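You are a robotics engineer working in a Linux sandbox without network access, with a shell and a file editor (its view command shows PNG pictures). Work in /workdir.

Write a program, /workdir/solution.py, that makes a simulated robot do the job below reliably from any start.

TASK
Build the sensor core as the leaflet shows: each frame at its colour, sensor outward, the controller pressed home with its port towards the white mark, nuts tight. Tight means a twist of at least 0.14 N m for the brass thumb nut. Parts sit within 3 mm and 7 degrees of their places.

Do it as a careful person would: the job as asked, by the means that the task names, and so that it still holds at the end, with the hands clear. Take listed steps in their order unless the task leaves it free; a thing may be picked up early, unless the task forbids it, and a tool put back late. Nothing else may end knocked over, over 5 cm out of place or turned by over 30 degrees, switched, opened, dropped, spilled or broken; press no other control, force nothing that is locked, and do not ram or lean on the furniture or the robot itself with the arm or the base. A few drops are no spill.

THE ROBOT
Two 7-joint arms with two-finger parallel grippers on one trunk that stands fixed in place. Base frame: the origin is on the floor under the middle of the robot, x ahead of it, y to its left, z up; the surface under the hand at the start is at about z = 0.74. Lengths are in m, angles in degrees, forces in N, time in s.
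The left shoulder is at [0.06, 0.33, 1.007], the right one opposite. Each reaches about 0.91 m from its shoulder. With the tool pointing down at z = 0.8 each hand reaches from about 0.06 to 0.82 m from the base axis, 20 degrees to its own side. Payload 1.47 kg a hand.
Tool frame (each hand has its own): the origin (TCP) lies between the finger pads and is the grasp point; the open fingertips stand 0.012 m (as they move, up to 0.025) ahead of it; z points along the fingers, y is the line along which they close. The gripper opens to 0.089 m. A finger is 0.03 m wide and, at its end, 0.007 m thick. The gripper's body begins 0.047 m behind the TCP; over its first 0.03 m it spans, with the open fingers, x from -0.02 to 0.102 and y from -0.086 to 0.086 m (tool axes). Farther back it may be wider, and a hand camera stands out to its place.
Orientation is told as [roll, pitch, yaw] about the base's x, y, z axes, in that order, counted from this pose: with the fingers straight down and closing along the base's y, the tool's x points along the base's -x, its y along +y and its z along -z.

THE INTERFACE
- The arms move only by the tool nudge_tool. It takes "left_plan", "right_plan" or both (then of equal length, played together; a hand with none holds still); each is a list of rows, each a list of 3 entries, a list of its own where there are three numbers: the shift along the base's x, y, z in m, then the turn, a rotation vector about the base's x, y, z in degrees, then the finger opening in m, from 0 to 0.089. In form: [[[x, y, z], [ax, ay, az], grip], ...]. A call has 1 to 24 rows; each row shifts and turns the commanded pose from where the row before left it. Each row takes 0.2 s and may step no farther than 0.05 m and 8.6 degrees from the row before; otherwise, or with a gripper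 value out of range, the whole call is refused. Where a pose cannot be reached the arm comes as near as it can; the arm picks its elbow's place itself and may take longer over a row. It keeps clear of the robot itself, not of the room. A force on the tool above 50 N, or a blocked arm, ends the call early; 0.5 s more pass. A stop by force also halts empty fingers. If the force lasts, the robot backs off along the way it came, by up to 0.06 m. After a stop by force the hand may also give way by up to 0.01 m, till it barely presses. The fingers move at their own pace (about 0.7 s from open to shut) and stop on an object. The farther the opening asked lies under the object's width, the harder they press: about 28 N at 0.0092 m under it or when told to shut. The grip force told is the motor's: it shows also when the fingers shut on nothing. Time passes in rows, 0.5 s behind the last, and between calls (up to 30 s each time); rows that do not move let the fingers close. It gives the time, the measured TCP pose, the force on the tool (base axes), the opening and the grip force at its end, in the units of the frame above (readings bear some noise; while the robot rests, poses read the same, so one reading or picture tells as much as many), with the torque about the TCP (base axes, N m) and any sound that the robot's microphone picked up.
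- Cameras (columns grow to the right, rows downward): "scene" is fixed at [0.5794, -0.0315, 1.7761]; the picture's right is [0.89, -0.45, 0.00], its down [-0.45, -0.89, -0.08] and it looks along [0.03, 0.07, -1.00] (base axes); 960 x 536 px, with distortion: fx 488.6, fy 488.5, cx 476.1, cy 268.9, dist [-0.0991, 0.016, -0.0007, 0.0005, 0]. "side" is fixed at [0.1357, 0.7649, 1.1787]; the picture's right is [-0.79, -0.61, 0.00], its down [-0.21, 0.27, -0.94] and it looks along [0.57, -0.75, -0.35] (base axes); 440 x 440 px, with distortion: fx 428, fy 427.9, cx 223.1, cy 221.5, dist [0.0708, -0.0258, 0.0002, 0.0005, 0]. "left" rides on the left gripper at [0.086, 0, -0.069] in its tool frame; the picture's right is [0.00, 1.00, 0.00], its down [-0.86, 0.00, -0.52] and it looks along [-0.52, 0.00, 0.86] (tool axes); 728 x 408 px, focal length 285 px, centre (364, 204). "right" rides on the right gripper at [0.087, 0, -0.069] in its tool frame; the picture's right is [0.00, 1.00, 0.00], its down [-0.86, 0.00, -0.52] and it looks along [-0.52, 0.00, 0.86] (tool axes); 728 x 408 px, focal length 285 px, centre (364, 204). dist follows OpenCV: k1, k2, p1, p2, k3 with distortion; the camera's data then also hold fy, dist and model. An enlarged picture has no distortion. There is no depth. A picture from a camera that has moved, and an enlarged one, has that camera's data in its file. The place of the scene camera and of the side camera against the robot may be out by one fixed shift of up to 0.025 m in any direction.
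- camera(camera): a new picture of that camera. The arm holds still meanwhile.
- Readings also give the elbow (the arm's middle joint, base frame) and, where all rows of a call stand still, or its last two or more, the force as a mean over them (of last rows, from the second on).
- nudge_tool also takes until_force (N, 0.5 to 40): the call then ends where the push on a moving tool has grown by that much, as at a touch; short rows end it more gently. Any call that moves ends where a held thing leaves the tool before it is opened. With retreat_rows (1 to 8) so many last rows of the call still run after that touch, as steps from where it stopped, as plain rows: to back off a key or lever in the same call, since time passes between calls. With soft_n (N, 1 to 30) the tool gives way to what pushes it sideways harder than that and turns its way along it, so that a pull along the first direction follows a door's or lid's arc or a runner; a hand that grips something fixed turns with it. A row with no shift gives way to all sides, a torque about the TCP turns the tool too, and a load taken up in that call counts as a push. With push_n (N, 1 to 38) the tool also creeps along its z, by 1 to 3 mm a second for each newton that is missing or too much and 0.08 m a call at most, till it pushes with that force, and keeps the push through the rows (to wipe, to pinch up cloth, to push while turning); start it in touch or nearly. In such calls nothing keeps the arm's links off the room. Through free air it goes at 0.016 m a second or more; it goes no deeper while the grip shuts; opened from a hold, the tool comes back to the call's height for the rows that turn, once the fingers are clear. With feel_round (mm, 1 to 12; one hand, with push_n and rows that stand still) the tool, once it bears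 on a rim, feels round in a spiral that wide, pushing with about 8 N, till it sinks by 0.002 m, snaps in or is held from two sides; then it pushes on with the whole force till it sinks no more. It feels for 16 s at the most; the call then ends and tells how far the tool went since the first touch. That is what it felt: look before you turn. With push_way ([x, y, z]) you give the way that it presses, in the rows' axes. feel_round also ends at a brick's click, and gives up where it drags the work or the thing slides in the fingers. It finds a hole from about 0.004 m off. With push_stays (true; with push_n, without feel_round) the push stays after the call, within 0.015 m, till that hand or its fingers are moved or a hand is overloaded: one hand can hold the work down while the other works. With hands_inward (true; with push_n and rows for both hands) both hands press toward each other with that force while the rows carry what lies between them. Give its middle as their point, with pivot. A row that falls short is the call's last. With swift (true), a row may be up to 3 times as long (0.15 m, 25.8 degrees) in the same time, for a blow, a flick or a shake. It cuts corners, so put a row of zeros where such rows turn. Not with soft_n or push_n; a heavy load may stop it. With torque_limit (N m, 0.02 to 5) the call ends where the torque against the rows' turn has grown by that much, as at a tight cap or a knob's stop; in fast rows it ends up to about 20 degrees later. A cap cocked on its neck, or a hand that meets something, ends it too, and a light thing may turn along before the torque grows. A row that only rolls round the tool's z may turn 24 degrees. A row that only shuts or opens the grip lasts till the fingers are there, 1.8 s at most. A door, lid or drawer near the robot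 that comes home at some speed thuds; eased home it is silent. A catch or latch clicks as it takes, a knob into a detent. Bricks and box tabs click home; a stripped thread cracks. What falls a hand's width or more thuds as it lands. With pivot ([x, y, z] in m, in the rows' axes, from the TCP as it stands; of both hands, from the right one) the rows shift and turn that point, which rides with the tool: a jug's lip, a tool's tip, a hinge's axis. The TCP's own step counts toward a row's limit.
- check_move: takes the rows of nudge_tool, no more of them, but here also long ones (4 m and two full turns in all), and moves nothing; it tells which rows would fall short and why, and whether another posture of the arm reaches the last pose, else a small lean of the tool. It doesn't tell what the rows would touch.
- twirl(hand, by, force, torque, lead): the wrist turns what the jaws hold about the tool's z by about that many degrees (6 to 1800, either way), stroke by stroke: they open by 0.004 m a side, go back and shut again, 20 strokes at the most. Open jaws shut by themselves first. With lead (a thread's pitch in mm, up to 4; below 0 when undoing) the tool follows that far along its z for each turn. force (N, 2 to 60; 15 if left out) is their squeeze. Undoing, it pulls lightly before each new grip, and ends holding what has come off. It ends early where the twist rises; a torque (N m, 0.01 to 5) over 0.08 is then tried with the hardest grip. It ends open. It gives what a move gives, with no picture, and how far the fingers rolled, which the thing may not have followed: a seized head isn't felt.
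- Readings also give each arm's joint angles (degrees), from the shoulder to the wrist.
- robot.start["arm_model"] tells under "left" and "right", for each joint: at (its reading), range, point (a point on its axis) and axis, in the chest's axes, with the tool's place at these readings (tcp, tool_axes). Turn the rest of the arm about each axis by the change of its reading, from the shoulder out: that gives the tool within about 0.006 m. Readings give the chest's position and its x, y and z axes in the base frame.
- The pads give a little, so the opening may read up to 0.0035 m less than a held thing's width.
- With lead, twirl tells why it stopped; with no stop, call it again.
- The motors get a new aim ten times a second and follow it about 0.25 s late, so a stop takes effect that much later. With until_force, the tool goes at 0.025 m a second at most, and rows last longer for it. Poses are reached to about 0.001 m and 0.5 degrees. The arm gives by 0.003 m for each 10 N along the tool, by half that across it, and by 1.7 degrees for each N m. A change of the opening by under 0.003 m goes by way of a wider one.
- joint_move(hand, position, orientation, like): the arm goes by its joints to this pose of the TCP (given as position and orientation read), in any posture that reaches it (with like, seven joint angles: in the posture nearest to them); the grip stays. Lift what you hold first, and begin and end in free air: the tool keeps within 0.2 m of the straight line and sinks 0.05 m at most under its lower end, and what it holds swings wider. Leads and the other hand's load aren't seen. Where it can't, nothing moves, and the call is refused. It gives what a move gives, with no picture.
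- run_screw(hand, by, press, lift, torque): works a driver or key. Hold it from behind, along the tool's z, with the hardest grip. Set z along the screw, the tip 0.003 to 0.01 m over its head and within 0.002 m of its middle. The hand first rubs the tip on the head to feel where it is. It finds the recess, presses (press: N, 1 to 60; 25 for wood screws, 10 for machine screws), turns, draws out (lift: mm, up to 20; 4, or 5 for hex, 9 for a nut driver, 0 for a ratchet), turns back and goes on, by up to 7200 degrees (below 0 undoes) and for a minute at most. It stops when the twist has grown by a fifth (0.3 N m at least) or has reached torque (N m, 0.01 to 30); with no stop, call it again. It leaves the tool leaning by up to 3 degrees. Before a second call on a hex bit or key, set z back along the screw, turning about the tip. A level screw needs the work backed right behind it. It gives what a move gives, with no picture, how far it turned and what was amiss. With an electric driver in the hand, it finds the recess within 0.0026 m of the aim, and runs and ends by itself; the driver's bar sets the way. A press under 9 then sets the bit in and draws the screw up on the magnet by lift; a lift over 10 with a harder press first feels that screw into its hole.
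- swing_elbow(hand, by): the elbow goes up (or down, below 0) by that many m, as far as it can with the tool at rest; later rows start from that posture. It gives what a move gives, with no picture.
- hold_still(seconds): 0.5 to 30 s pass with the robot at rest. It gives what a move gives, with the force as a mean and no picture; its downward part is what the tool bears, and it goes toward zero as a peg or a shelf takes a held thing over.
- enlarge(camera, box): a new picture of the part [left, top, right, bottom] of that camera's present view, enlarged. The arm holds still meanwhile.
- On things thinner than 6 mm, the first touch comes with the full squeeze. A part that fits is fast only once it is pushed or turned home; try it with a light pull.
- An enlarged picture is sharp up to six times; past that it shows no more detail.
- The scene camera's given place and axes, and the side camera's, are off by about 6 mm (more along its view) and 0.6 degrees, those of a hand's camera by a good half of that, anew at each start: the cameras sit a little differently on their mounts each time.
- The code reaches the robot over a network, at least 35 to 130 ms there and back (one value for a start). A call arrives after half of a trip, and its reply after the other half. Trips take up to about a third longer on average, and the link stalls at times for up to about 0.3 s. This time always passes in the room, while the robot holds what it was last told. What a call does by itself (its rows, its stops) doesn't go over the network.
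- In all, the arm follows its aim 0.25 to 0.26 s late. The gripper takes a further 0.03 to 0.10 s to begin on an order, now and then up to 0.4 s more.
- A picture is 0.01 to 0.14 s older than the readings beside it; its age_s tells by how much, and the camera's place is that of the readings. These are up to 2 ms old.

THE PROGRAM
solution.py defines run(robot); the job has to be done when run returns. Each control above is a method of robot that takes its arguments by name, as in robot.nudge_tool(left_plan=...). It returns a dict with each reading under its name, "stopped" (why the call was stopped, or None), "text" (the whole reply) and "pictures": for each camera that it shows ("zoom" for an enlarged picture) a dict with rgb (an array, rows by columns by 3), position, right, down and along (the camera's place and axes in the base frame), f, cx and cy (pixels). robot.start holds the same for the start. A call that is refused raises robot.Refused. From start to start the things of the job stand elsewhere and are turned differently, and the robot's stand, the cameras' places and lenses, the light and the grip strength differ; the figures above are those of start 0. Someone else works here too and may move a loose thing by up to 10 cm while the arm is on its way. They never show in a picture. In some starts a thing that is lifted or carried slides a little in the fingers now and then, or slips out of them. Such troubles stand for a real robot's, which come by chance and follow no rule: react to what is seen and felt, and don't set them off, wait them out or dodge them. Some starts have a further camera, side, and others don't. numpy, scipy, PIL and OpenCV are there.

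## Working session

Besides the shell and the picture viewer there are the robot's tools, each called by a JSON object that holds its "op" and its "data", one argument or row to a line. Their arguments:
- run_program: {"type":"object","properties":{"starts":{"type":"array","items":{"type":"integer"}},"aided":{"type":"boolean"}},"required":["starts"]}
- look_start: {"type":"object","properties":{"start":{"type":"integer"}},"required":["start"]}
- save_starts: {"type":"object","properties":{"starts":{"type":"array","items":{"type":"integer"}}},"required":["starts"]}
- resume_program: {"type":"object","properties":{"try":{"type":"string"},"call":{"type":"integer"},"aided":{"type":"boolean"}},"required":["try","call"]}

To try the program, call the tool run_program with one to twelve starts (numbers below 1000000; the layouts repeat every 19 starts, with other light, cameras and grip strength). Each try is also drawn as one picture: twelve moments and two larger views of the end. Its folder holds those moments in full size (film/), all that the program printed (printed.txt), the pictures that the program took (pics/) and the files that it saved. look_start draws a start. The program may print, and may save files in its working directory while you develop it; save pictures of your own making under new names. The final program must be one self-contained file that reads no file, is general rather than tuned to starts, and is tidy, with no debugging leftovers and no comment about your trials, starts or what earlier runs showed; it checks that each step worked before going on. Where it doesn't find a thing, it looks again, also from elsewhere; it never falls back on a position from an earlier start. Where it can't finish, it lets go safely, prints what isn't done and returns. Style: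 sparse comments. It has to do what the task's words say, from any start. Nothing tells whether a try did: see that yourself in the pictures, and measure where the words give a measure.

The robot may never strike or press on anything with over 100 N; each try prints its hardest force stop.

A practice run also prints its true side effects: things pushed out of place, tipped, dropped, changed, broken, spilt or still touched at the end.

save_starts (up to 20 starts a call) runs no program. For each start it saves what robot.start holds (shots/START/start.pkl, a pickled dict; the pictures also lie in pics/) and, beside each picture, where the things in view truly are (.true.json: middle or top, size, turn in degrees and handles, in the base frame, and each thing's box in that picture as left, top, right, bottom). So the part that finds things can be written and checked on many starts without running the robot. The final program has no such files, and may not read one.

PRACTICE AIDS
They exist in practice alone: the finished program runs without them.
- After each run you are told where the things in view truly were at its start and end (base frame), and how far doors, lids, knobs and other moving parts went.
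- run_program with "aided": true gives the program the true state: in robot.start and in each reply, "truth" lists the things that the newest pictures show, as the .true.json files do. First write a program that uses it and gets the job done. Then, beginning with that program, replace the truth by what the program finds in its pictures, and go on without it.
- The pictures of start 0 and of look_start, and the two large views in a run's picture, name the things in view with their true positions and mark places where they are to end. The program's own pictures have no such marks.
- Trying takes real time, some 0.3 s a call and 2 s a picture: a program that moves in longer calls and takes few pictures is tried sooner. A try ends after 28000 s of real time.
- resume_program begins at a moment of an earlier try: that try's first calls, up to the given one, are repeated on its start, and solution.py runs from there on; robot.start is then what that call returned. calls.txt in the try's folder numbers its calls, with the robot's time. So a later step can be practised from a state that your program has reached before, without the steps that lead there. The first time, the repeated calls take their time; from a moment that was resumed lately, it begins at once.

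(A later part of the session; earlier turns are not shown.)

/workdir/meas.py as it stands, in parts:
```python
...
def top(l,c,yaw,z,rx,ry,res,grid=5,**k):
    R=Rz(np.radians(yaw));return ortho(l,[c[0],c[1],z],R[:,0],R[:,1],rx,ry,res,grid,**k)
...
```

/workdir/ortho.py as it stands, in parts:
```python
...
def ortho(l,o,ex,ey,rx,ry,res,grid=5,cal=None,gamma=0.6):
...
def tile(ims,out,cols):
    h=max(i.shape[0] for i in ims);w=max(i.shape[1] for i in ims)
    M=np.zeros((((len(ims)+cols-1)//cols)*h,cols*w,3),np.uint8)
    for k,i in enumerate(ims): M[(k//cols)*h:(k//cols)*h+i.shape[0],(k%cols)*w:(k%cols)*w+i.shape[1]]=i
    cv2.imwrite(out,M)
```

View /workdir/v/a.png

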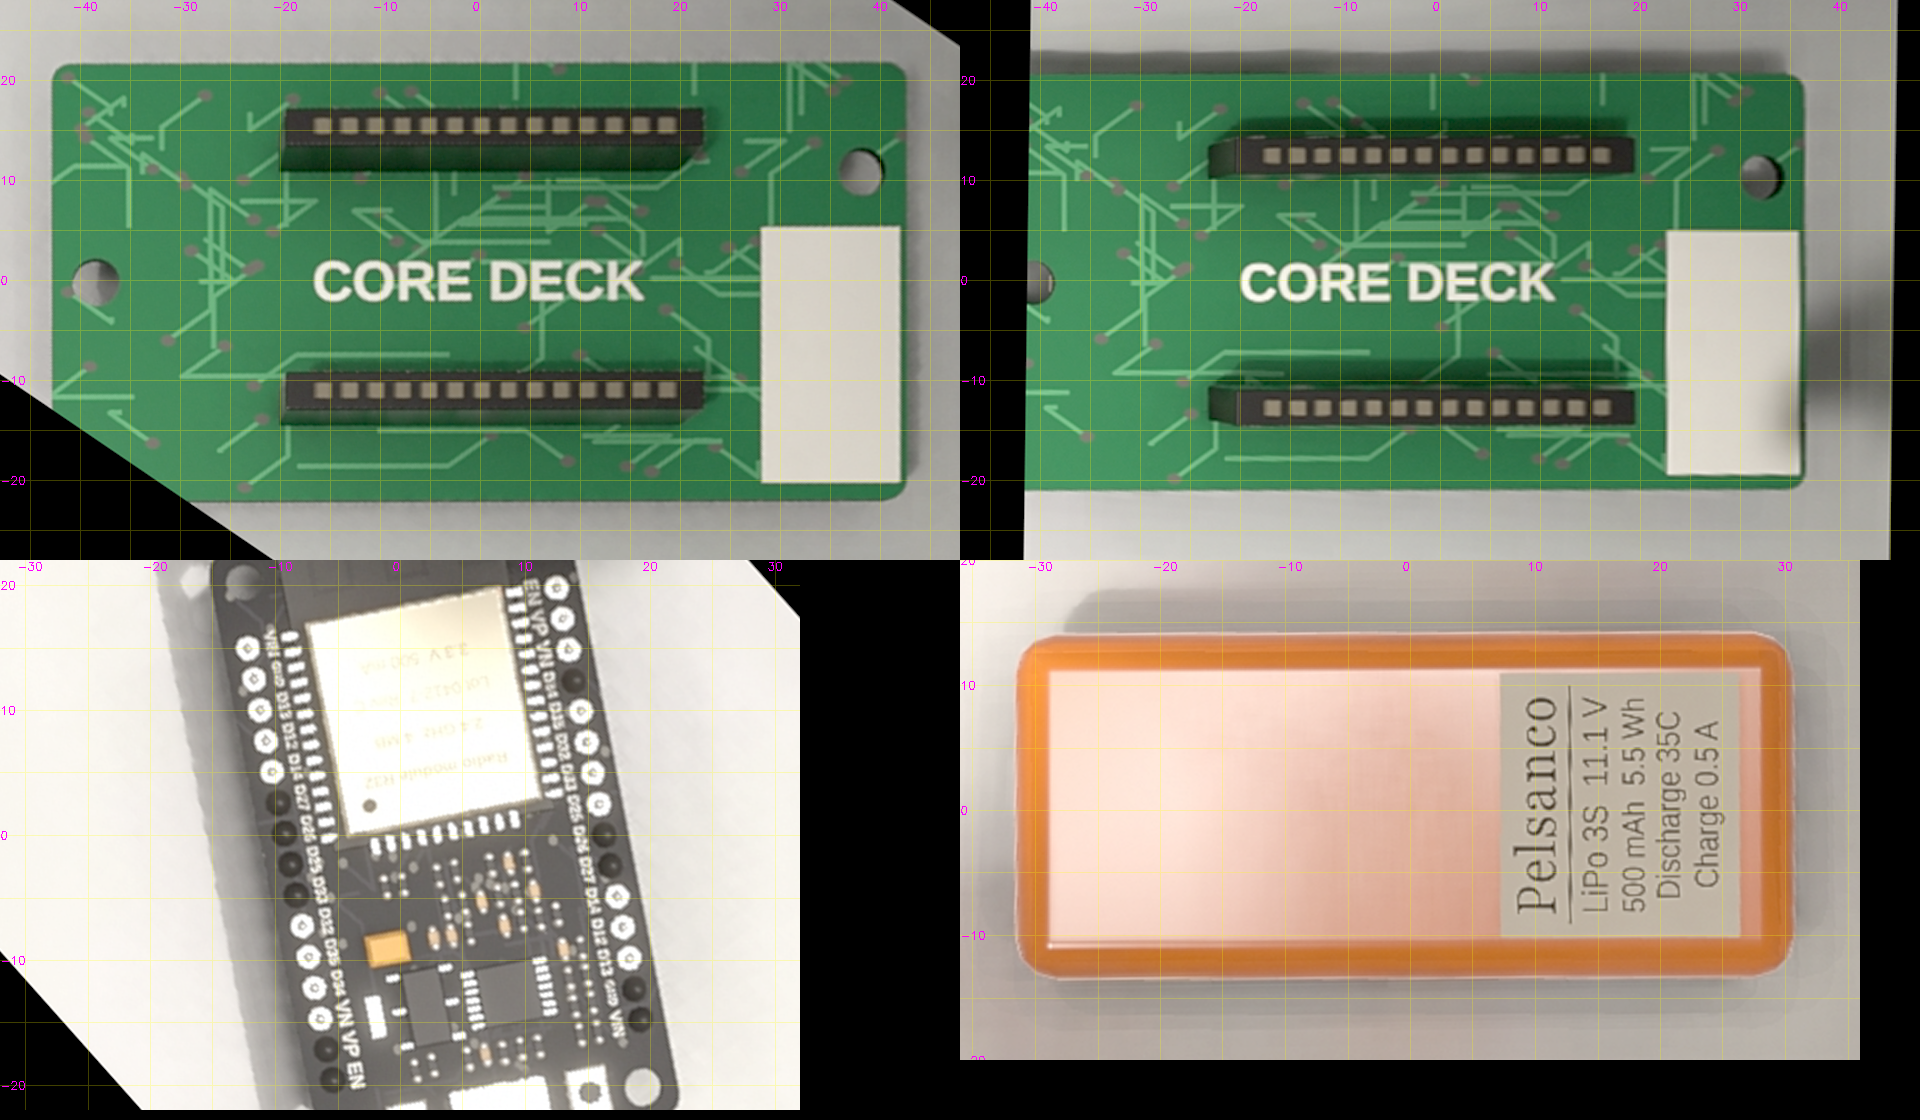

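View /workdir/v/b.png

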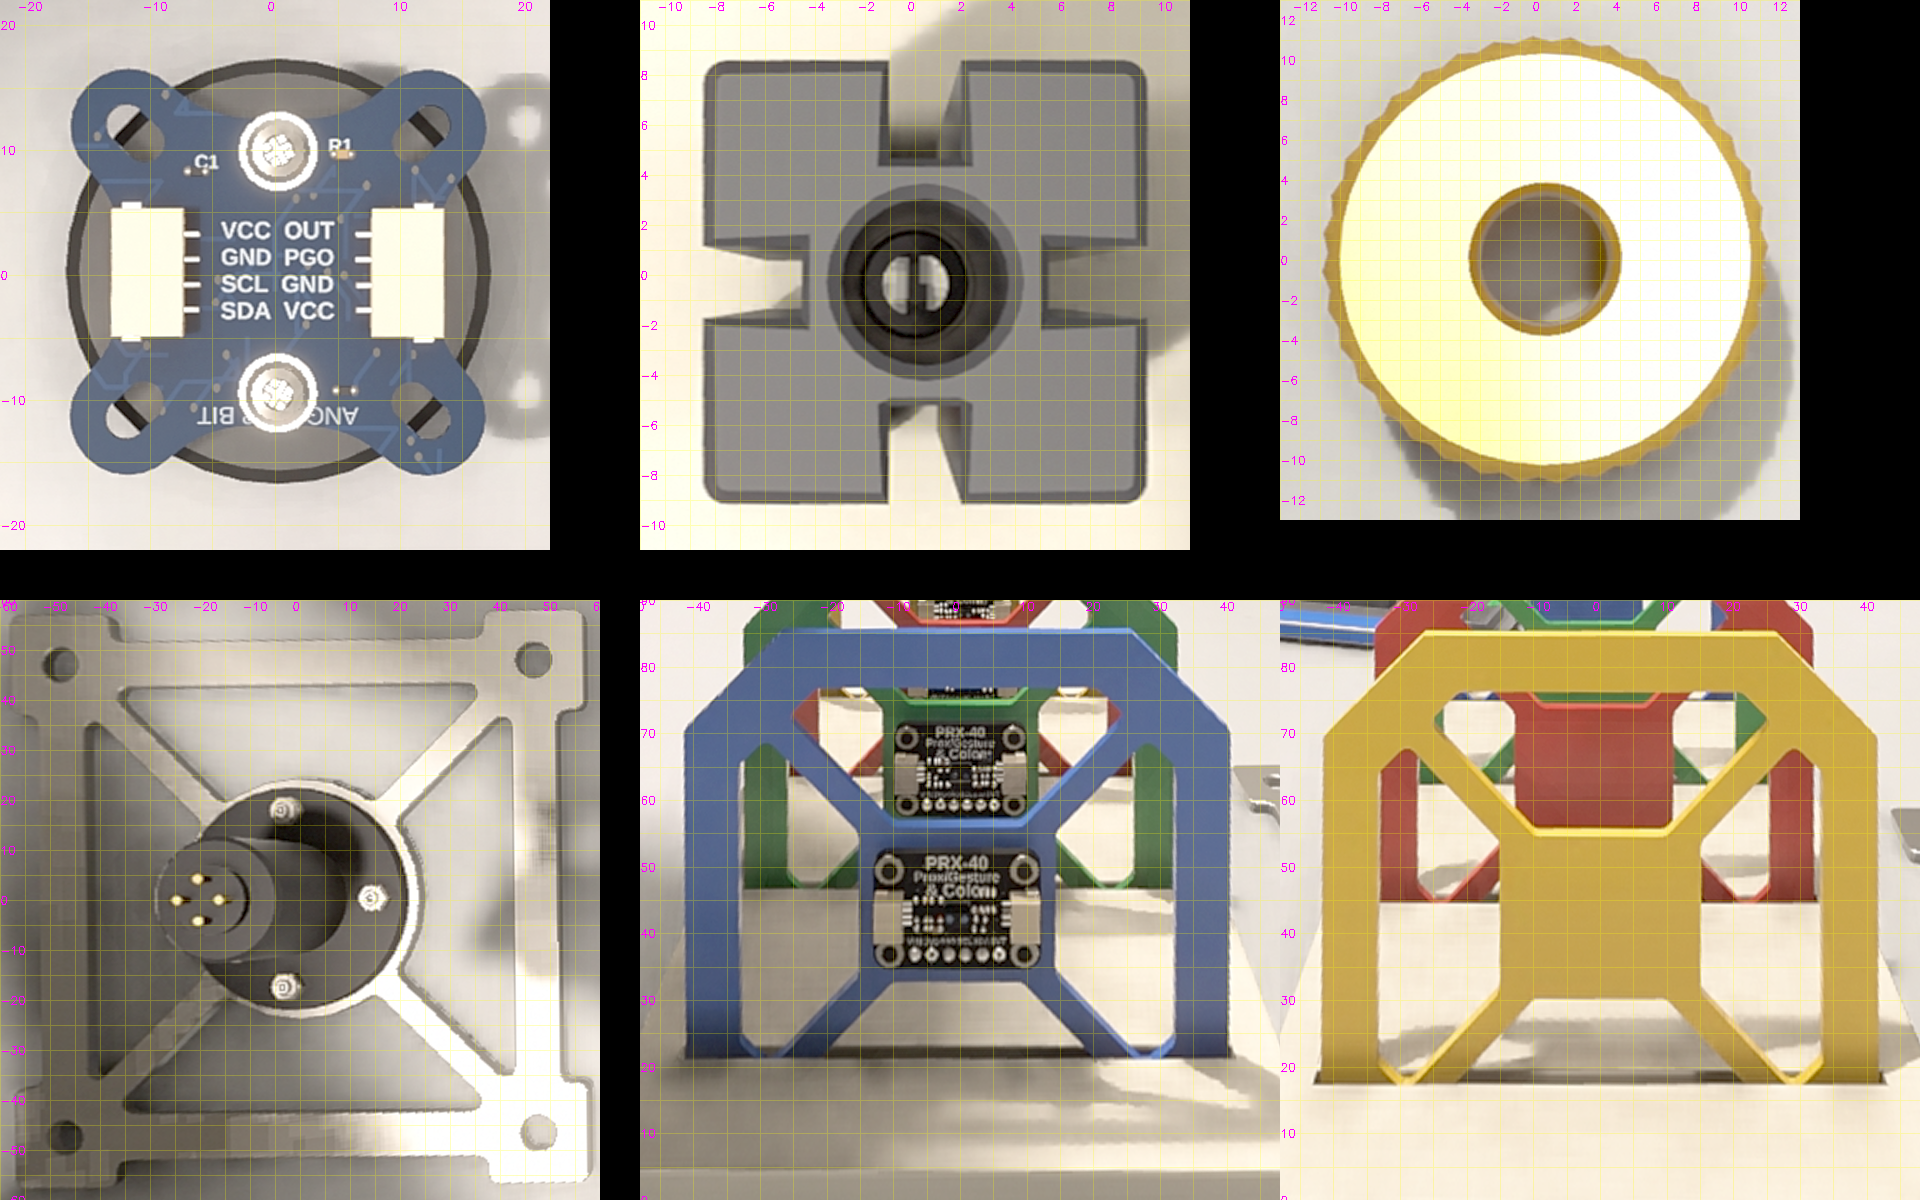

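```bash
cd /workdir
python3 - <<'E'
from meas import *
c=(0.659,-0.012)
R=Rz(np.radians(69))
ims=[top(P[23],c,69,0.7488,(-30,30),(-20,20),0.065,gamma=.9),top(P[24],c,69,0.7488,(-30,30),(-20,20),0.065,gamma=.9),ortho(P[25],np.array([*c,0.74])+R@[0,.0155,0],R[:,0],[0,0,1],(-30,30),(-5,25),.065),
ortho(P[1],[.557,.072,.74],Rz(np.radians(-57))[:,0],[0,0,1],(-30,30),(-5,35),.08,gamma=.4)]
tile(ims,'v/a.png',2)
E
```

```text
(no output)
```

View /workdir/v/a.png

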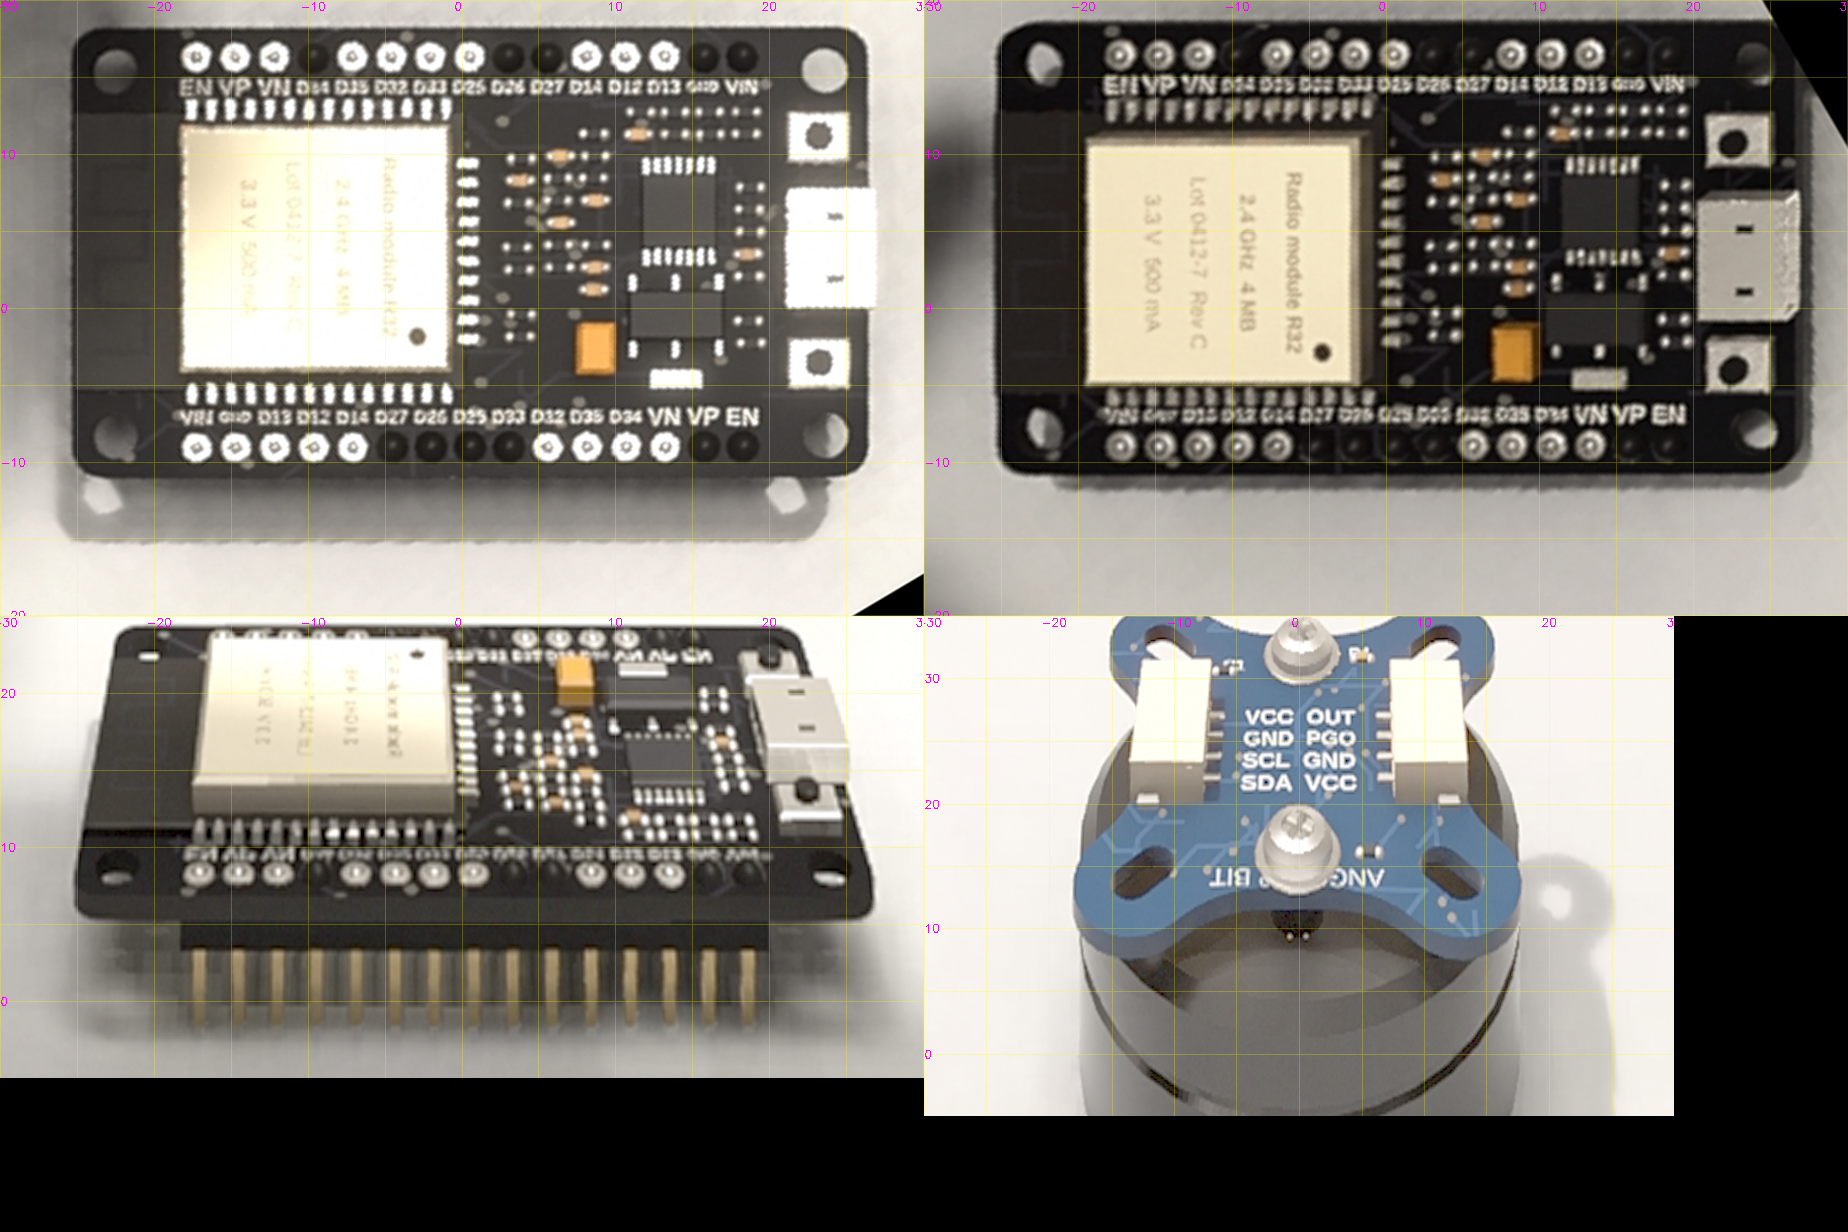

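```bash
mkdir -p /workdir/src; cd /workdir; cat > src/a_geom.py <<'E'
"""Builds the sensor core: finds each part by its edges, picks it up and seats it."""
from functools import cached_property

import cv2
import numpy as np
from scipy.spatial.transform import Rotation

MM = 1e-3
TABLE = 0.74
EX, EY, EZ = np.eye(3)
DOWN = np.diag([-1.0, 1.0, -1.0])


class Trouble(Exception):
    """A step did not work."""


def note(*words):
    pass


# ---------------------------------------------------------------- geometry

def rot(vector):
    return Rotation.from_rotvec(np.asarray(vector, float), degrees=True).as_matrix()


def rotvec(R):
    return Rotation.from_matrix(R).as_rotvec(degrees=True)


def rz(angle):
    return rot(EZ * angle)


def pose(R=None, p=(0, 0, 0)):
    T = np.eye(4)
    if R is not None:
        T[:3, :3] = R
    T[:3, 3] = p
    return T


def at(x=0.0, y=0.0, z=0.0, yaw=0.0):
    """A pose from millimetres and a heading."""
    return pose(rz(yaw), np.array([x, y, z]) * MM)


def inv(T):
    return pose(T[:3, :3].T, -T[:3, :3].T @ T[:3, 3])


def apply(T, points):
    return np.asarray(points) @ T[:3, :3].T + T[:3, 3]


def shifted(T, shift):
    return pose(T[:3, :3], T[:3, 3] + shift)


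def lifted(T, height):
    return shifted(T, EZ * height)


def turned(T, vector, about):
    R = rot(vector)
    return pose(R @ T[:3, :3], about + R @ (T[:3, 3] - about))


def unit(v):
    return v / np.maximum(np.linalg.norm(v, axis=-1, keepdims=True), 1e-12)


def norm(v):
    return float(np.linalg.norm(v))


def wrap(angle, period=360.0):
    return (angle + period / 2) % period - period / 2


def heading(v):
    return float(np.degrees(np.arctan2(v[1], v[0])))


def towards(angle):
    return rz(angle)[:, 0]


def between(a, b):
    return float(np.degrees(np.arccos(np.clip(unit(a) @ unit(b), -1, 1))))


def rect(x0, x1, y0, y1, radius=0.0):
    if not radius:
        return np.array([[x0, y0], [x1, y0], [x1, y1], [x0, y1]], float)
    centres = rect(x0 + radius, x1 - radius, y0 + radius, y1 - radius)
    return np.array([c + radius * towards(180 + 90 * k + a)[:2]
                     for k, c in enumerate(centres) for a in (0, 30, 60, 90)])


def circle(x, y, radius):
    n = int(np.clip(radius * 3, 12, 48))
    return np.array([(x, y) + radius / np.cos(np.pi / n) * towards(360 * k / n)[:2] for k in range(n)])


def quarters(points):
    return [np.asarray(points, float) @ rz(90 * k)[:2, :2].T for k in range(4)]


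def sides(polygon):
    return zip(polygon, np.roll(polygon, -1, 0))


class Shape:
    """The edges that show in a picture and the convex solids that hide or block, built in mm."""

    def __init__(self, step=2.0):
        self.step, self.rows, self.solids = step, [], []

    def edge(self, a, b, face, other=None, smooth=False):
        a, b = np.array(a, float), np.array(b, float)
        count = max(1, int(norm(b - a) / self.step + 0.37))
        for k in range(count):
            point = (a + (b - a) * (k + 0.5) / count) * MM
            self.rows.append([*point, *unit(b - a), *face, *(face if other is None else other), smooth])

    def paint(self, polygon, z, face=EZ, closed=True):
        for a, b in list(sides(polygon))[:None if closed else -1]:
            self.edge([*a, z], [*b, z], face)

    def walls(self, polygon, z0, z1, rims=(0, 1), hole=False, upright=True):
        """Edges of an anticlockwise outline drawn out from z0 to z1."""
        along = unit(np.roll(polygon, -1, 0) - polygon)
        out = np.c_[along[:, 1], -along[:, 0], np.zeros(len(polygon))] * (-1 if hole else 1)
        for k, (a, b) in enumerate(sides(polygon)):
            for rim in rims:
                z, face = ((z0, -EZ), (z1, EZ))[rim]
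                self.edge([*a, z], [*b, z], face, out[k])
            if upright and not hole and z1 - z0 > 3:
                self.edge([*a, z0], [*a, z1], out[k - 1], out[k], out[k - 1] @ out[k] > 0.8)

    def solid(self, polygon, z0, z1):
        polygon = polygon[::max(1, len(polygon) // 12)]
        along = unit(np.roll(polygon, -1, 0) - polygon)
        out = np.c_[along[:, 1], -along[:, 0], np.zeros(len(polygon))]
        limits = np.r_[(out[:, :2] * polygon).sum(1), z1, -z0]
        corners = np.array([[*p, z] for p in polygon for z in (z0, z1)])
        self.solids.append((np.vstack([out, EZ, -EZ]), limits * MM, corners * MM))

    def prism(self, polygon, z0, z1, rims=(0, 1)):
        self.walls(polygon, z0, z1, rims)
        self.solid(polygon, z0, z1)

    @cached_property
    def table(self):
        return np.array(self.rows)

    @cached_property
    def corners(self):
        return np.vstack([s[2] for s in self.solids])

    @cached_property
    def middle(self):
        return (self.corners.min(0) + self.corners.max(0)) / 2

    @cached_property
    def radius(self):
        return np.linalg.norm(self.corners - self.middle, axis=1).max()

    @cached_property
    def skin(self):
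        """Points over the solids' surfaces."""
        points = []
        for _, _, corners in self.solids:
            low, high = corners[::2], corners[1::2]
            ring = np.vstack([np.linspace(a, b, int(norm(b - a) / 0.004) + 1, endpoint=False)
                              for a, b in sides(low)])
            height = high[0, 2] - low[0, 2]
            points += [ring + EZ * h for h in np.linspace(0, height, int(height / 0.005) + 2)]
            core = (ring[::2] + ring.mean(0)) / 2
            points += [core, core + EZ * height]
        return np.vstack(points)

    def hides(self, points, eye, margin):
        hidden = np.zeros(len(points), bool)
        for normals, limits, _ in self.solids:
            room = limits + margin - points @ normals.T
            rate = (eye - points) @ normals.T
            t = room / np.where(np.abs(rate) < 1e-9, 1e-9, rate)
            enter = np.where(rate <= -1e-9, t, 0).max(1)
            leave = np.where(rate > -1e-9, t, 1).min(1)
            hidden |= np.maximum(enter, 0) < leave
        return hidden

    def gap(self, points):
        """About how far the nearest of the points is from the solids."""
        return min((points @ normals.T - limits).max(1).min() for normals, limits, _ in self.solids)

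    def seen(self, T, eye, hiders=(), most=700):
        """Edge points in sight from the eye, with their directions, in the base frame."""
        rows = self.table
        local = apply(inv(T), eye)
        ray = unit(local - rows[:, :3])
        first, second = (ray * rows[:, 6:9]).sum(1) > 0.02, (ray * rows[:, 9:12]).sum(1) > 0.02
        keep = np.where(rows[:, 12] > 0, first ^ second, first | second)
        rows = rows[keep & (np.abs((ray * rows[:, 3:6]).sum(1)) < 0.96)]
        if len(rows) > most:
            rows = rows[np.linspace(0, len(rows) - 1, most).astype(int)]
        rows = rows[~self.hides(rows[:, :3], local, -0.25 * MM)]
        points, along = apply(T, rows[:, :3]), rows[:, 3:6] @ T[:3, :3].T
        for shape, where in hiders:
            back = inv(where)
            free = ~shape.hides(apply(back, points), apply(back, eye), 0.3 * MM)
            points, along = points[free], along[free]
        return points, along

E
cat > src/b_models.py <<'E'

# ---------------------------------------------------------------- the parts, in mm

def base_shape(plate=8.8, inner=51.3, half=30., rim=61.4, rod=47., rr=3., tip=106., wall=2.0, px=32.5, py=15., pc=-19., ring=18.3, ringo=20.5, rc=20., s0=35., s1=42., sy=18., sz=41., pin=38.3, piny=11., pinr=2., pinz=46., br=56.7, be=40.4, bz=12.8):
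    s = Shape(2.5)
    s.solid(rect(-62, 62, -62, 62), 0, plate)
    for strip in quarters([[rim - 1.5, half], [inner, half], [inner, -half], [rim - 1.5, -half]]):
        s.paint(strip, plate, closed=False)
    for x, y in quarters([rod, rod]):
        s.prism(circle(x, y, rr), plate, tip - 2, rims=())
    s.walls(rect(-px, px, pc - py, pc + py), plate, plate + wall, rims=(1,), hole=True)
    s.walls(circle(0, rc, ring), plate, plate + wall, rims=(1,), hole=True)
    s.walls(circle(0, rc, ringo), plate, plate + wall, rims=(1,))
    s.prism(rect(s0, s1, -sy, sy), plate, sz, rims=(1,))
    s.prism(rect(-s1, -s0, -sy, sy), plate, sz, rims=(1,))
    s.prism(circle(pin, piny, pinr), sz, pinz, rims=())
    s.prism(circle(-pin, 0, pinr), sz, pinz, rims=())
    for bracket in quarters([[rim, be], [br, be], [br, br], [be, br], [be, rim]]):
        s.paint(bracket, bz, closed=False)
    return s


def battery_shape(l=31.4, w=13.9, h=16.2, r=2.7, a=7.5, b=26.7, c=10.5):
    s = Shape()
    s.walls(rect(-l + .5, l - .5, -w + .5, w - .5, r), 0, h - 1.0, rims=(), upright=False)
    s.prism(rect(-l, l, -w, w, r + .5), 1.5, h - 1.5, rims=())
    s.solid(rect(-l + 1, l - 1, -w + 1, w - 1), 0, h)
    s.rolled(l - r, w - r, r, h - r, 1)
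    s.rolled(l - r, w - r, r, r, -1)
    s.paint(rect(a, b, -c, c), h)
    return s


def motor_shape(r=17.5, h=18., pcb=24.2, ex=12., ey=11.6, er=4.6, c0=7.5, c1=13.3, cy=5.2, cz=27.3, sy=9.7, sr=3.1):
    s = Shape(1.5)
    s.prism(circle(0, 0, r), 0, h)
    s.solid(rect(-12.5, 12.5, -12.5, 12.5), pcb - 1.6, pcb)
    for i in (-1, 1):
        s.prism(rect(*sorted((i * c0, i * c1)), -cy, cy), pcb, cz, rims=(1,))
        s.paint(circle(0, i * sy, sr), pcb + 0.5)
        for j in (-1, 1):
            way = heading((i, j))
            s.paint(np.array([(i * ex, j * ey) + er * towards(way + a)[:2] for a in range(-90, 91, 20)]),
                    pcb, closed=False)
            s.solid(circle(i * ex, j * ey, er - 0.1), pcb - 1.6, pcb)
    return s


def deck_shape(l=43., w=22., hx=38.3, hy=11., hr=2.3, m0=28.3, m1=42.3, n0=-20.2, n1=5.6, sl=19.8, si=11., so=14.4, sz=10.1):
    s = Shape()
    s.prism(rect(-l, l, -w, w, 2), 0, 1.6, rims=(1,))
    s.paint(circle(hx, hy, hr), 1.6)
    s.paint(circle(-hx, 0, hr), 1.6)
    s.paint(np.array([[m1, n1], [m0, n1], [m0, n0], [m1, n0]]), 1.6, closed=False)
    s.prism(rect(-sl, sl, si, so), 1.6, sz)
    s.prism(rect(-sl, sl, -so, -si), 1.6, sz)
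    return s


def controller_shape(l=25.75, w=14.4, h=9.8, a=-18.7, b=-1.2, c=8., sz=3.1, hx=23.1, hy=11.8, hr=1.4, u0=20.6, u1=26.4, uy=3.9, uz=2.6):
    s = Shape(1.5)
    s.prism(rect(-l, l, -w, w, 2), h - 1.6, h)
    s.prism(rect(a, b, -c, c), h, h + sz, rims=(1,))
    s.prism(rect(u0, u1, -uy, uy), h, h + uz, rims=(1,))
    for i in (-1, 1):
        s.solid(rect(-19, 19, i * 12.7 - 1.2, i * 12.7 + 1.2), 0, h - 1.6)
        for j in (-1, 1):
            s.paint(circle(i * hx, j * hy, hr), h)
    return s


def post_shape(w=8.9, h=84., slot=1.75, root=4.7, bore=3.6):
    s = Shape(1.2)
    s.solid(rect(-w, w, -w, w), 0, h)
    for z, face in ((h, EZ), (0, -EZ)):
        s.paint(circle(0, 0, bore), z, face)
        for notch in quarters([[w, -slot], [root, -slot], [root, slot], [w, slot]]):
            s.paint(notch, z, face, closed=False)
        for k in range(4):
            R = rz(90 * k)
            for i in (-1, 1):
                s.edge(R @ [w, i * (slot + 0.3), z], R @ [w, i * (w - 0.8), z], face, R @ EX)
    s.step = 3.5
    s.walls(rect(-w, w, -w, w, 0.8), 0, h, rims=())
    return s


def frame_shape(w=41.5, cut=26.3, t=1.1, bar=33.2, px=14.8, py=12.2, bx=12.7, by=8.9, bz=2.7, sp=2.9):
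    """Lies in the xy plane, its top towards y and its sensor towards z."""
    s = Shape(2.5)
    outline = np.vstack(quarters([[w, -cut], [w, cut]]))
    s.walls(outline, -t, t)
    for block in quarters(rect(bar, w, -cut, cut)) + quarters([[w, cut], [cut, w], [cut - 1, bar], [bar, cut - 1]]):
        s.solid(block, -t, t)
    s.solid(rect(-px, px, -py, py), -t, t)
    for z, face in ((t, EZ), (-t, -EZ)):
        for line in quarters([[bar, -22], [bar, 22]]):
            s.paint(line, z, face, closed=False)
        for line in quarters([[16 + sp, 16], [24 + sp, 24]]) + quarters([[16, 16 + sp], [24, 24 + sp]]):
            s.paint(line, z, face, closed=False)
        for i in (-1, 1):
            s.edge([i * px, -10, z], [i * px, 10, z], face)
            s.edge([-9, i * py, z], [9, i * py, z], face)
    s.step = 1.5
    s.prism(rect(-bx, bx, -by, by, 2.5), t, bz, rims=(1,))
    return s


def top_shape(t=2.8, o=57., pad=37., bo=51.5, bi=42.3, hole=47., hr=3.6, ring=23.5, fl=21.5, fz=6., hub=10.5, hz=30., sp=3.):
    s = Shape(2.5)
    for k in range(4):
        R = rz(90 * k)
        for a, b in (((bo, -34), (bo, 34)), ((bi, -32), (bi, 32)), ((o, pad + 2), (o, o - 2)),
                     ((o - 2, o), (pad + 2, o)), ((19 + sp, 19), (34 + sp, 34)), ((19, 19 + sp), (34, 34 + sp))):
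            s.edge(R @ [*a, t], R @ [*b, t], EZ)
    for x, y in quarters([hole, hole]):
        s.paint(circle(x, y, hr), t)
    for block in quarters(rect(bi, bo, -pad, pad)) + quarters(rect(pad, o, pad, o)):
        s.solid(block, 0, t)
    s.prism(circle(0, 0, fl), t, fz)
    s.prism(circle(0, 0, hub), fz, hz, rims=(1,))
    return s


def nut_shape(r=11., h=12.6, bore=3.8, c=0.6):
    s = Shape(1.5)
    s.prism(circle(0, 0, r), c, h - c)
    s.paint(circle(0, 0, bore), h)
    s.paint(circle(0, 0, bore), 0, -EZ)
    return s

E
python3 - <<'E'
s=open('/workdir/src/a_geom.py').read()
s=s.replace('''    def solid(self, polygon''','''    def rolled(self, x, y, radius, z, up):
        """Outlines of the four rounded edges round a box's top or bottom."""
        for k, (reach, half) in enumerate(((x, y), (y, x)) * 2):
            R = rz(90 * k)
            for a in range(0, 91, 15):
                point, first, second = (rot(-EY * up * b)[:, 0] for b in (a, max(a - 7.5, 0), min(a + 7.5, 90)))
                middle = [reach, 0, z] + radius * point
                self.edge(R @ (middle - EY * half), R @ (middle + EY * half), R @ first, R @ second, True)

    def solid(self, polygon''')
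open('/workdir/src/a_geom.py','w').write(s)
s=open('/workdir/src/b_models.py').read()
s=s.replace("    s.walls(rect(-l + .5, l - .5, -w + .5, w - .5, r), 0, h - 1.0, rims=(), upright=False)\n","")
s=s.replace("s.prism(rect(-l, l, -w, w, r + .5), 1.5, h - 1.5, rims=())","s.prism(rect(-l, l, -w, w, r + .5), r, h - r, rims=())").replace("s.solid(rect(-l + 1, l - 1, -w + 1, w - 1), 0, h)","s.solid(rect(-l + r, l - r, -w + r, w - r), 0, h)")
open('/workdir/src/b_models.py','w').write(s)
E
cat > src/c_vision.py <<'E'

# ---------------------------------------------------------------- seeing

def sample(image, u):
    u = np.ascontiguousarray(u - 0.5, np.float32)
    return cv2.remap(image, u.reshape(-1, u.shape[-2], 2), None, cv2.INTER_LINEAR,
                     borderMode=cv2.BORDER_REPLICATE).reshape(*u.shape[:-1], -1)


def tones(rgb):
    """Lightness and two colour opponents on a log scale, so that shade leaves the colours be."""
    r, g, b = np.moveaxis(np.log(rgb.astype(np.float32) + 16), -1, 0)
    return np.stack([(r + g + b) / 3, r - g, (r + g) / 2 - b], -1)


def slopes(image, blur):
    image = cv2.GaussianBlur(image, (0, 0), blur)
    return [cv2.Sobel(image, cv2.CV_32F, *order, scale=1 / 8) for order in ((1, 0), (0, 1))]


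class View:
    """A picture with its camera's pose; hiders are the shapes known to stand in the way."""

    def __init__(self, picture, camera, hiders=()):
        self.rgb, self.f = picture["rgb"], picture["f"]
        self.centre = np.array([picture["cx"], picture["cy"]])
        self.size = np.array(self.rgb.shape[1::-1])
        self.camera, self.hiders, self.levels = camera, list(hiders), {}

    @property
    def eye(self):
        return self.camera[:3, 3]

    @cached_property
    def tones(self):
        return tones(self.rgb)

    @cached_property
    def slopes(self):
        return slopes(self.tones, 0.9)

    def project(self, points):
        local = (points - self.eye) @ self.camera[:3, :3]
        return self.centre + self.f * local[..., :2] / np.maximum(local[..., 2:], 1e-3)

    def inside(self, u, border=4):
        return ((u > border) & (u < self.size - border)).all(-1)

    def colour(self, points):
        return np.median(sample(self.tones, self.project(points)[None])[0], 0)

    def outline(self, shape, T, hiders=(), most=700):
        """Visible edge points, their pixels and normals, and the pixels' motion per metre."""
        points, along = shape.seen(T, self.eye, [*self.hiders, *hiders], most)
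        u = self.project(points)
        keep = self.inside(u)
        points, along, u = points[keep], along[keep], u[keep]
        motion = np.stack([self.project(points + e * 1e-5) - u for e in np.eye(3)], -1) * 1e5
        tangent = unit(np.einsum("nij,nj->ni", motion, along))
        return points, u, np.c_[-tangent[:, 1], tangent[:, 0]], motion

    def match(self, shape, T, reach, hiders=()):
        """For each edge point: its place, its normal, the offset to the picture's edge and a weight."""
        points, u, normal, motion = self.outline(shape, T, hiders)
        if len(points) < 3:
            return np.zeros((0, 3)), np.zeros((0, 3)), np.zeros(0), np.zeros(0)
        pull = np.einsum("ni,nij->nj", normal, motion)
        scale = np.linalg.norm(pull, axis=1)
        span = max(reach * np.median(scale), 1.5)
        steps = np.arange(-np.ceil(span) - 1, np.ceil(span) + 1.1, 0.5)
        tangent = np.c_[normal[:, 1], -normal[:, 0]]
        spots = (u[:, None, None] + steps[:, None] * normal[:, None, None]
                 + np.array([-1.5, 0, 1.5])[:, None, None] * tangent[:, None, None])
        across = sum(sample(g, spots).mean(1) * normal[:, k, None, None] for k, g in enumerate(self.slopes))
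        aside = sum(sample(g, spots[:, 1]) * tangent[:, k, None, None] for k, g in enumerate(self.slopes))
        strength = np.linalg.norm(across, axis=-1)
        left, here, right = strength[:, :-2], strength[:, 1:-1], strength[:, 2:]
        peak = (here >= left) & (here > right) & (here > 1.7 * np.linalg.norm(aside, axis=-1)[:, 1:-1])
        merit = peak * np.sqrt(here) * np.exp(-(steps[1:-1] / span) ** 2)
        pick = np.arange(len(u)), merit.argmax(1)
        bend = np.minimum(left[pick] - 2 * here[pick] + right[pick], -1e-9)
        offset = steps[1:-1][pick[1]] + 0.25 * np.clip((left[pick] - right[pick]) / bend, -1, 1)
        weight = peak[pick] * here[pick] ** 2 / (here[pick] ** 2 + 0.025 ** 2)
        return points, pull / scale[:, None], offset / scale, weight

    def grain(self, shrink):
        """Edge directions as doubled angles, in a picture made smaller."""
        shrink = 1.25 ** max(0, round(np.log(shrink) / np.log(1.25)))
        if shrink not in self.levels:
            small = cv2.resize(self.tones, None, fx=1 / shrink, fy=1 / shrink, interpolation=cv2.INTER_AREA)
            gx, gy = slopes(small, 0.7)
            xx, xy, yy = (gx * gx).sum(-1), (gx * gy).sum(-1), (gy * gy).sum(-1)
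            field = np.stack([xx - yy, 2 * xy], -1) / (xx + yy + 0.04 ** 2)[..., None]
            self.levels[shrink] = cv2.GaussianBlur(field, (0, 0), 0.6)
        return self.levels[shrink], shrink


def sweep(shape, poses, views, shifts, step, hiders=(), keep=4):
    """The best few of all the poses under all the shifts, with their scores."""
    scores = np.zeros((len(poses), len(shifts)))
    for k, T in enumerate(poses):
        count = 0
        for view in views:
            points, u, normal, motion = view.outline(shape, T, hiders, 220)
            if len(points) < 3:
                continue
            field, shrink = view.grain(0.8 * step * view.f / norm(apply(T, shape.middle) - view.eye))
            spots = (u + (shifts @ motion.reshape(-1, 3).T).reshape(len(shifts), -1, 2)) / shrink
            doubled = np.c_[normal[:, 0] ** 2 - normal[:, 1] ** 2, 2 * normal[:, 0] * normal[:, 1]]
            scores[k] += sample(field, spots).reshape(len(shifts), -1) @ doubled.ravel()
            count += len(points)
        scores[k] /= count + 10
    found = []
    for index in np.argsort(-scores, axis=None)[:60 * keep]:
        k, j = divmod(index, len(shifts))
        T = shifted(poses[k], shifts[j])
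        if all(np.abs(apply(T, shape.corners) - apply(other, shape.corners)).max() > 3 * step for _, other in found):
            found.append((scores[k, j], T))
            if len(found) == keep:
                break
    return found


def grid(span, step, first=EX, second=EY):
    line = np.arange(-round(span / step), round(span / step) + 1) * step
    return np.array([a * first + b * second for a in line for b in line if np.hypot(a, b) <= span * 1.1])


def robust_solve(J, offset, weight, reach, stiffness, drift):
    """One weighted least-squares step, held back by a prior from which the estimate is `drift` away."""
    x = np.zeros(J.shape[1])
    for _ in range(5):
        w = weight / (1 + ((offset - J @ x) / max(0.35 * reach, 0.12 * MM)) ** 2) / (0.5 * MM) ** 2
        x = np.linalg.solve((J.T * w) @ J + np.diag(stiffness), (J.T * w) @ offset - stiffness * drift)
    return x


def twist_rows(points, normals, about, axes):
    return np.c_[normals @ axes, np.radians(np.cross(points - about, normals)) @ axes]


def twisted(T, x, about, axes):
    return shifted(turned(T, axes @ x[3:], about), axes @ x[:3])


def agreement(shape, T, views, hiders=()):
    """The share of the shape's visible edges that the pictures show where they should be."""
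    hits = count = 0
    for view in views:
        _, _, offset, weight = view.match(shape, T, 0.5 * MM, hiders)
        pixel = norm(apply(T, shape.middle) - view.eye) / view.f
        hits += (weight * np.exp(-(offset / max(0.4 * MM, 1.3 * pixel)) ** 2)).sum()
        count += len(weight)
    return hits / (count + 5)


def fit(shape, T, views, play, axes=np.eye(3), about=None, hiders=(), reaches=(1.6, 1.0, 0.6, 0.4)):
    """Pulls a pose onto the pictures' edges; play is its spread in mm and degrees along the axes."""
    about = apply(T, shape.middle) if about is None else about
    stiffness = 1 / (np.array(play, float) * [MM, MM, MM, 1, 1, 1]) ** 2
    x, now = np.zeros(6), T
    for reach in np.array(reaches) * MM:
        points, normals, offset, weight = map(np.concatenate, zip(*(v.match(shape, now, reach, hiders) for v in views)))
        J = twist_rows(points, normals, about + axes @ x[:3], axes)
        x = x + robust_solve(J, offset, weight, reach, stiffness, x)
        now = twisted(T, x, about, axes)
    return agreement(shape, now, views, hiders), now


def calibrate(shape, T, views, reaches=(2.5, 1.5, 1.0, 0.6, 0.4, 0.4)):
    """Finds the hand camera's offset on its mount from several views of one level thing."""
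    stiffness = 1 / np.array([0.02, 0.02, 0.002, 0.03, 0.03, 10, 0.005, 0.005, 0.005, 0.6, 0.6, 0.6]) ** 2
    given, about = [v.camera for v in views], apply(T, shape.middle)
    x, now = np.zeros(12), T
    for reach in np.array(reaches) * MM:
        rows = []
        for view in views:
            points, normals, offset, weight = view.match(shape, now, reach)
            rows.append(np.c_[twist_rows(points, normals, about, np.eye(3)),
                              -twist_rows(points, normals, view.eye, view.camera[:3, :3]), offset, weight])
        rows = np.vstack(rows)
        x = x + robust_solve(rows[:, :12], rows[:, 12], rows[:, 13], reach, stiffness, x)
        now, mount = twisted(T, x[:6], about, np.eye(3)), pose(rot(x[9:]), x[6:9])
        for view, camera in zip(views, given):
            view.camera = camera @ mount
    return mount, now

E
cat > dev.py <<'E'
import glob,pickle,inspect,time
for f in sorted(glob.glob('/workdir/src/[a-y]_*.py')): exec(compile(open(f).read(),f,'exec'))
np.set_printoptions(suppress=True,linewidth=170,precision=3)
def given(pic,off=0):
    u,_,vt=np.linalg.svd(np.array([pic['right'],pic['down'],pic['along']]).T)
    return pose(u@vt,np.array(pic['position'])-off)
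def draw(view,items,crop=True,scale=1,hiders=(),size=None):
    im=(255*(view.rgb[...,::-1]/255.)**.7).astype(np.uint8);us=[]
    for sh,T in items:
        _,u,n,_=view.outline(sh,T,hiders);us.append(u)
    U=np.vstack(us) if us else np.zeros((0,2))
    x0=y0=0
    if crop and len(U):
        x0,y0=np.maximum(U.min(0)-25,0).astype(int);x1,y1=(U.max(0)+25).astype(int);im=im[y0:y1,x0:x1]
    if size: scale=min(size[0]/im.shape[1],size[1]/im.shape[0])
    im=cv2.resize(im,None,fx=scale,fy=scale,interpolation=cv2.INTER_CUBIC)
    for p in U: cv2.circle(im,tuple((((p-[x0,y0])*scale-.5)*16).astype(int)),16,(255,0,255),-1,cv2.LINE_AA,4)
    return im
def tile(ims,out,cols):
    h=max(i.shape[0] for i in ims);w=max(i.shape[1] for i in ims)
    M=np.zeros((((len(ims)+cols-1)//cols)*h,cols*w,3),np.uint8)
    for k,i in enumerate(ims): M[(k//cols)*h:(k//cols)*h+i.shape[0],(k%cols)*w:(k%cols)*w+i.shape[1]]=i
    cv2.imwrite(out,M)
def show(T): return f"{np.round(T[:3,3]*1e3,2)} yaw {heading(T[:3,0]):.2f} z {np.round(T[:3,2],3)}"
def dims(builder,sets,free,reaches=(1.2,.8,.5,.4,.3),**fixed):
    """sets: list of [T,views,play]; fits named dimensions"""
    par={k:v.default for k,v in inspect.signature(builder).parameters.items()};par.update(fixed);p0=dict(par)
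    for reach in np.array(reaches)*MM:
        sh=builder(**par);D=[(builder(**{**par,k:par[k]+1e-4}).table[:,:3]-sh.table[:,:3])/1e-4 for k in free]
        rows=[];ns=len(sets)
        for i,(T,views,play) in enumerate(sets):
            for v in views:
                P,N,o,w=v.match(sh,T,reach);loc=apply(inv(T),P)
                ix=((loc[:,None]-sh.table[None,:,:3])**2).sum(-1).argmin(1)
                J=np.zeros((len(P),6*ns));J[:,6*i:6*i+6]=twist_rows(P,N,T[:3,3],np.eye(3))
                rows.append(np.c_[J,np.array([((d[ix]@T[:3,:3].T)*N).sum(1) for d in D]).T,o,w])
        rows=np.vstack(rows)
        st=np.r_[np.concatenate([1/(np.array(s[2],float)*[MM,MM,MM,1,1,1])**2 for s in sets]),np.ones(len(free))*.25]
        x=robust_solve(rows[:,:-2],rows[:,-2],rows[:,-1],reach,st,np.r_[np.zeros(6*ns),[par[k]-p0[k] for k in free]])
        for i,s in enumerate(sets): s[0]=twisted(s[0],x[6*i:6*i+6],s[0][:3,3],np.eye(3))
        for k,d in zip(free,x[6*ns:]): par[k]+=d
    print(builder.__name__,{k:round(float(par[k]),2) for k in free})
    return builder(**par),par
E
cat > t1.py <<'E'
from dev import *
B=pickle.load(open('runs/005_start3/log.pkl','rb'));P=pickle.load(open('parts3.pkl','rb'))
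T=at(423,124,740,-79);sh=base_shape();LEV=(5,5,.001,.001,.001,5)
par={}
for it in range(3):
    V=[View(l['pic'],given(l['pic'],np.array([.1,.1,0])*MM)) for l in B]
    mL,T=calibrate(sh,T,V);print(show(T),mL[:3,3]*1e3,rotvec(mL[:3,:3]),agreement(sh,T,V))
    T[2,3]=.74
    sets=[[T,V,LEV]]
    sh,par=dims(base_shape,sets,'plate inner half rod rr wall px py pc ring ringo rc s0 s1 sy sz pin piny pinr br be bz'.split(),reaches=(1.5,1,.6,.4),**par)
W=[View(l['pic'],given(l['pic'],np.array([.5,1.5,0])*MM)) for l in P[13:18]]
mR,T2=calibrate(sh,T,W);print(show(T2),mR[:3,3]*1e3,rotvec(mR[:3,:3]),agreement(sh,T2,W))
pickle.dump((mL,mR),open('mounts3.pkl','wb'))
tile([draw(v,[(sh,T)],size=(900,800)) for v in (V[1],V[3])],'v/a.png',2)
E
python3 t1.py
```

```text
[422.62 123.96 739.61] yaw -78.74 z [0.001 0.    1.   ] [-2.093  1.434  3.248] [ 0.042  0.015 -0.43 ] 0.6575520721856047
base_shape {'plate': 8.43, 'inner': 51.32, 'half': 29.91, 'rod': 47.08, 'rr': 2.81, 'wall': 3.0, 'px': 31.84, 'py': 14.54, 'pc': -18.84, 'ring': 18.14, 'ringo': 20.38, 'rc': 19.51, 's0': 35.15, 's1': 41.92, 'sy': 17.87, 'sz': 40.39, 'pin': 38.5, 'piny': 11.04, 'pinr': 1.88, 'br': 56.49, 'be': 40.07, 'bz': 9.06}
[422.65 123.97 740.08] yaw -78.74 z [0.001 0.    1.   ] [-2.279  1.185  3.17 ] [-0.025  0.06  -0.422] 0.8174545998249665
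base_shape {'plate': 8.54, 'inner': 51.31, 'half': 29.9, 'rod': 47.1, 'rr': 2.81, 'wall': 2.99, 'px': 31.81, 'py': 14.53, 'pc': -18.83, 'ring': 18.14, 'ringo': 20.37, 'rc': 19.52, 's0': 35.16, 's1': 41.92, 'sy': 17.87, 'sz': 40.44, 'pin': 38.56, 'piny': 11.01, 'pinr': 1.9, 'br': 56.49, 'be': 40.07, 'bz': 9.11}
[422.65 123.97 740.04] yaw -78.74 z [0.001 0.001 1.   ] [-2.277  1.153  3.135] [-0.036  0.06  -0.424] 0.8178426910270507
base_shape {'plate': 8.57, 'inner': 51.31, 'half': 29.9, 'rod': 47.1, 'rr': 2.81, 'wall': 2.98, 'px': 31.81, 'py': 14.53, 'pc': -18.83, 'ring': 18.14, 'ringo': 20.37, 'rc': 19.52, 's0': 35.16, 's1': 41.92, 'sy': 17.87, 'sz': 40.45, 'pin': 38.53, 'piny': 11.0, 'pinr': 1.89, 'br': 56.49, 'be': 40.08, 'bz': 9.13}
[422.78 123.97 739.93] yaw -79.05 z [0.001 0.001 1.   ] [-1.489  1.598 -2.025] [ 0.251 -0.183  0.403] 0.8013984110216268
```

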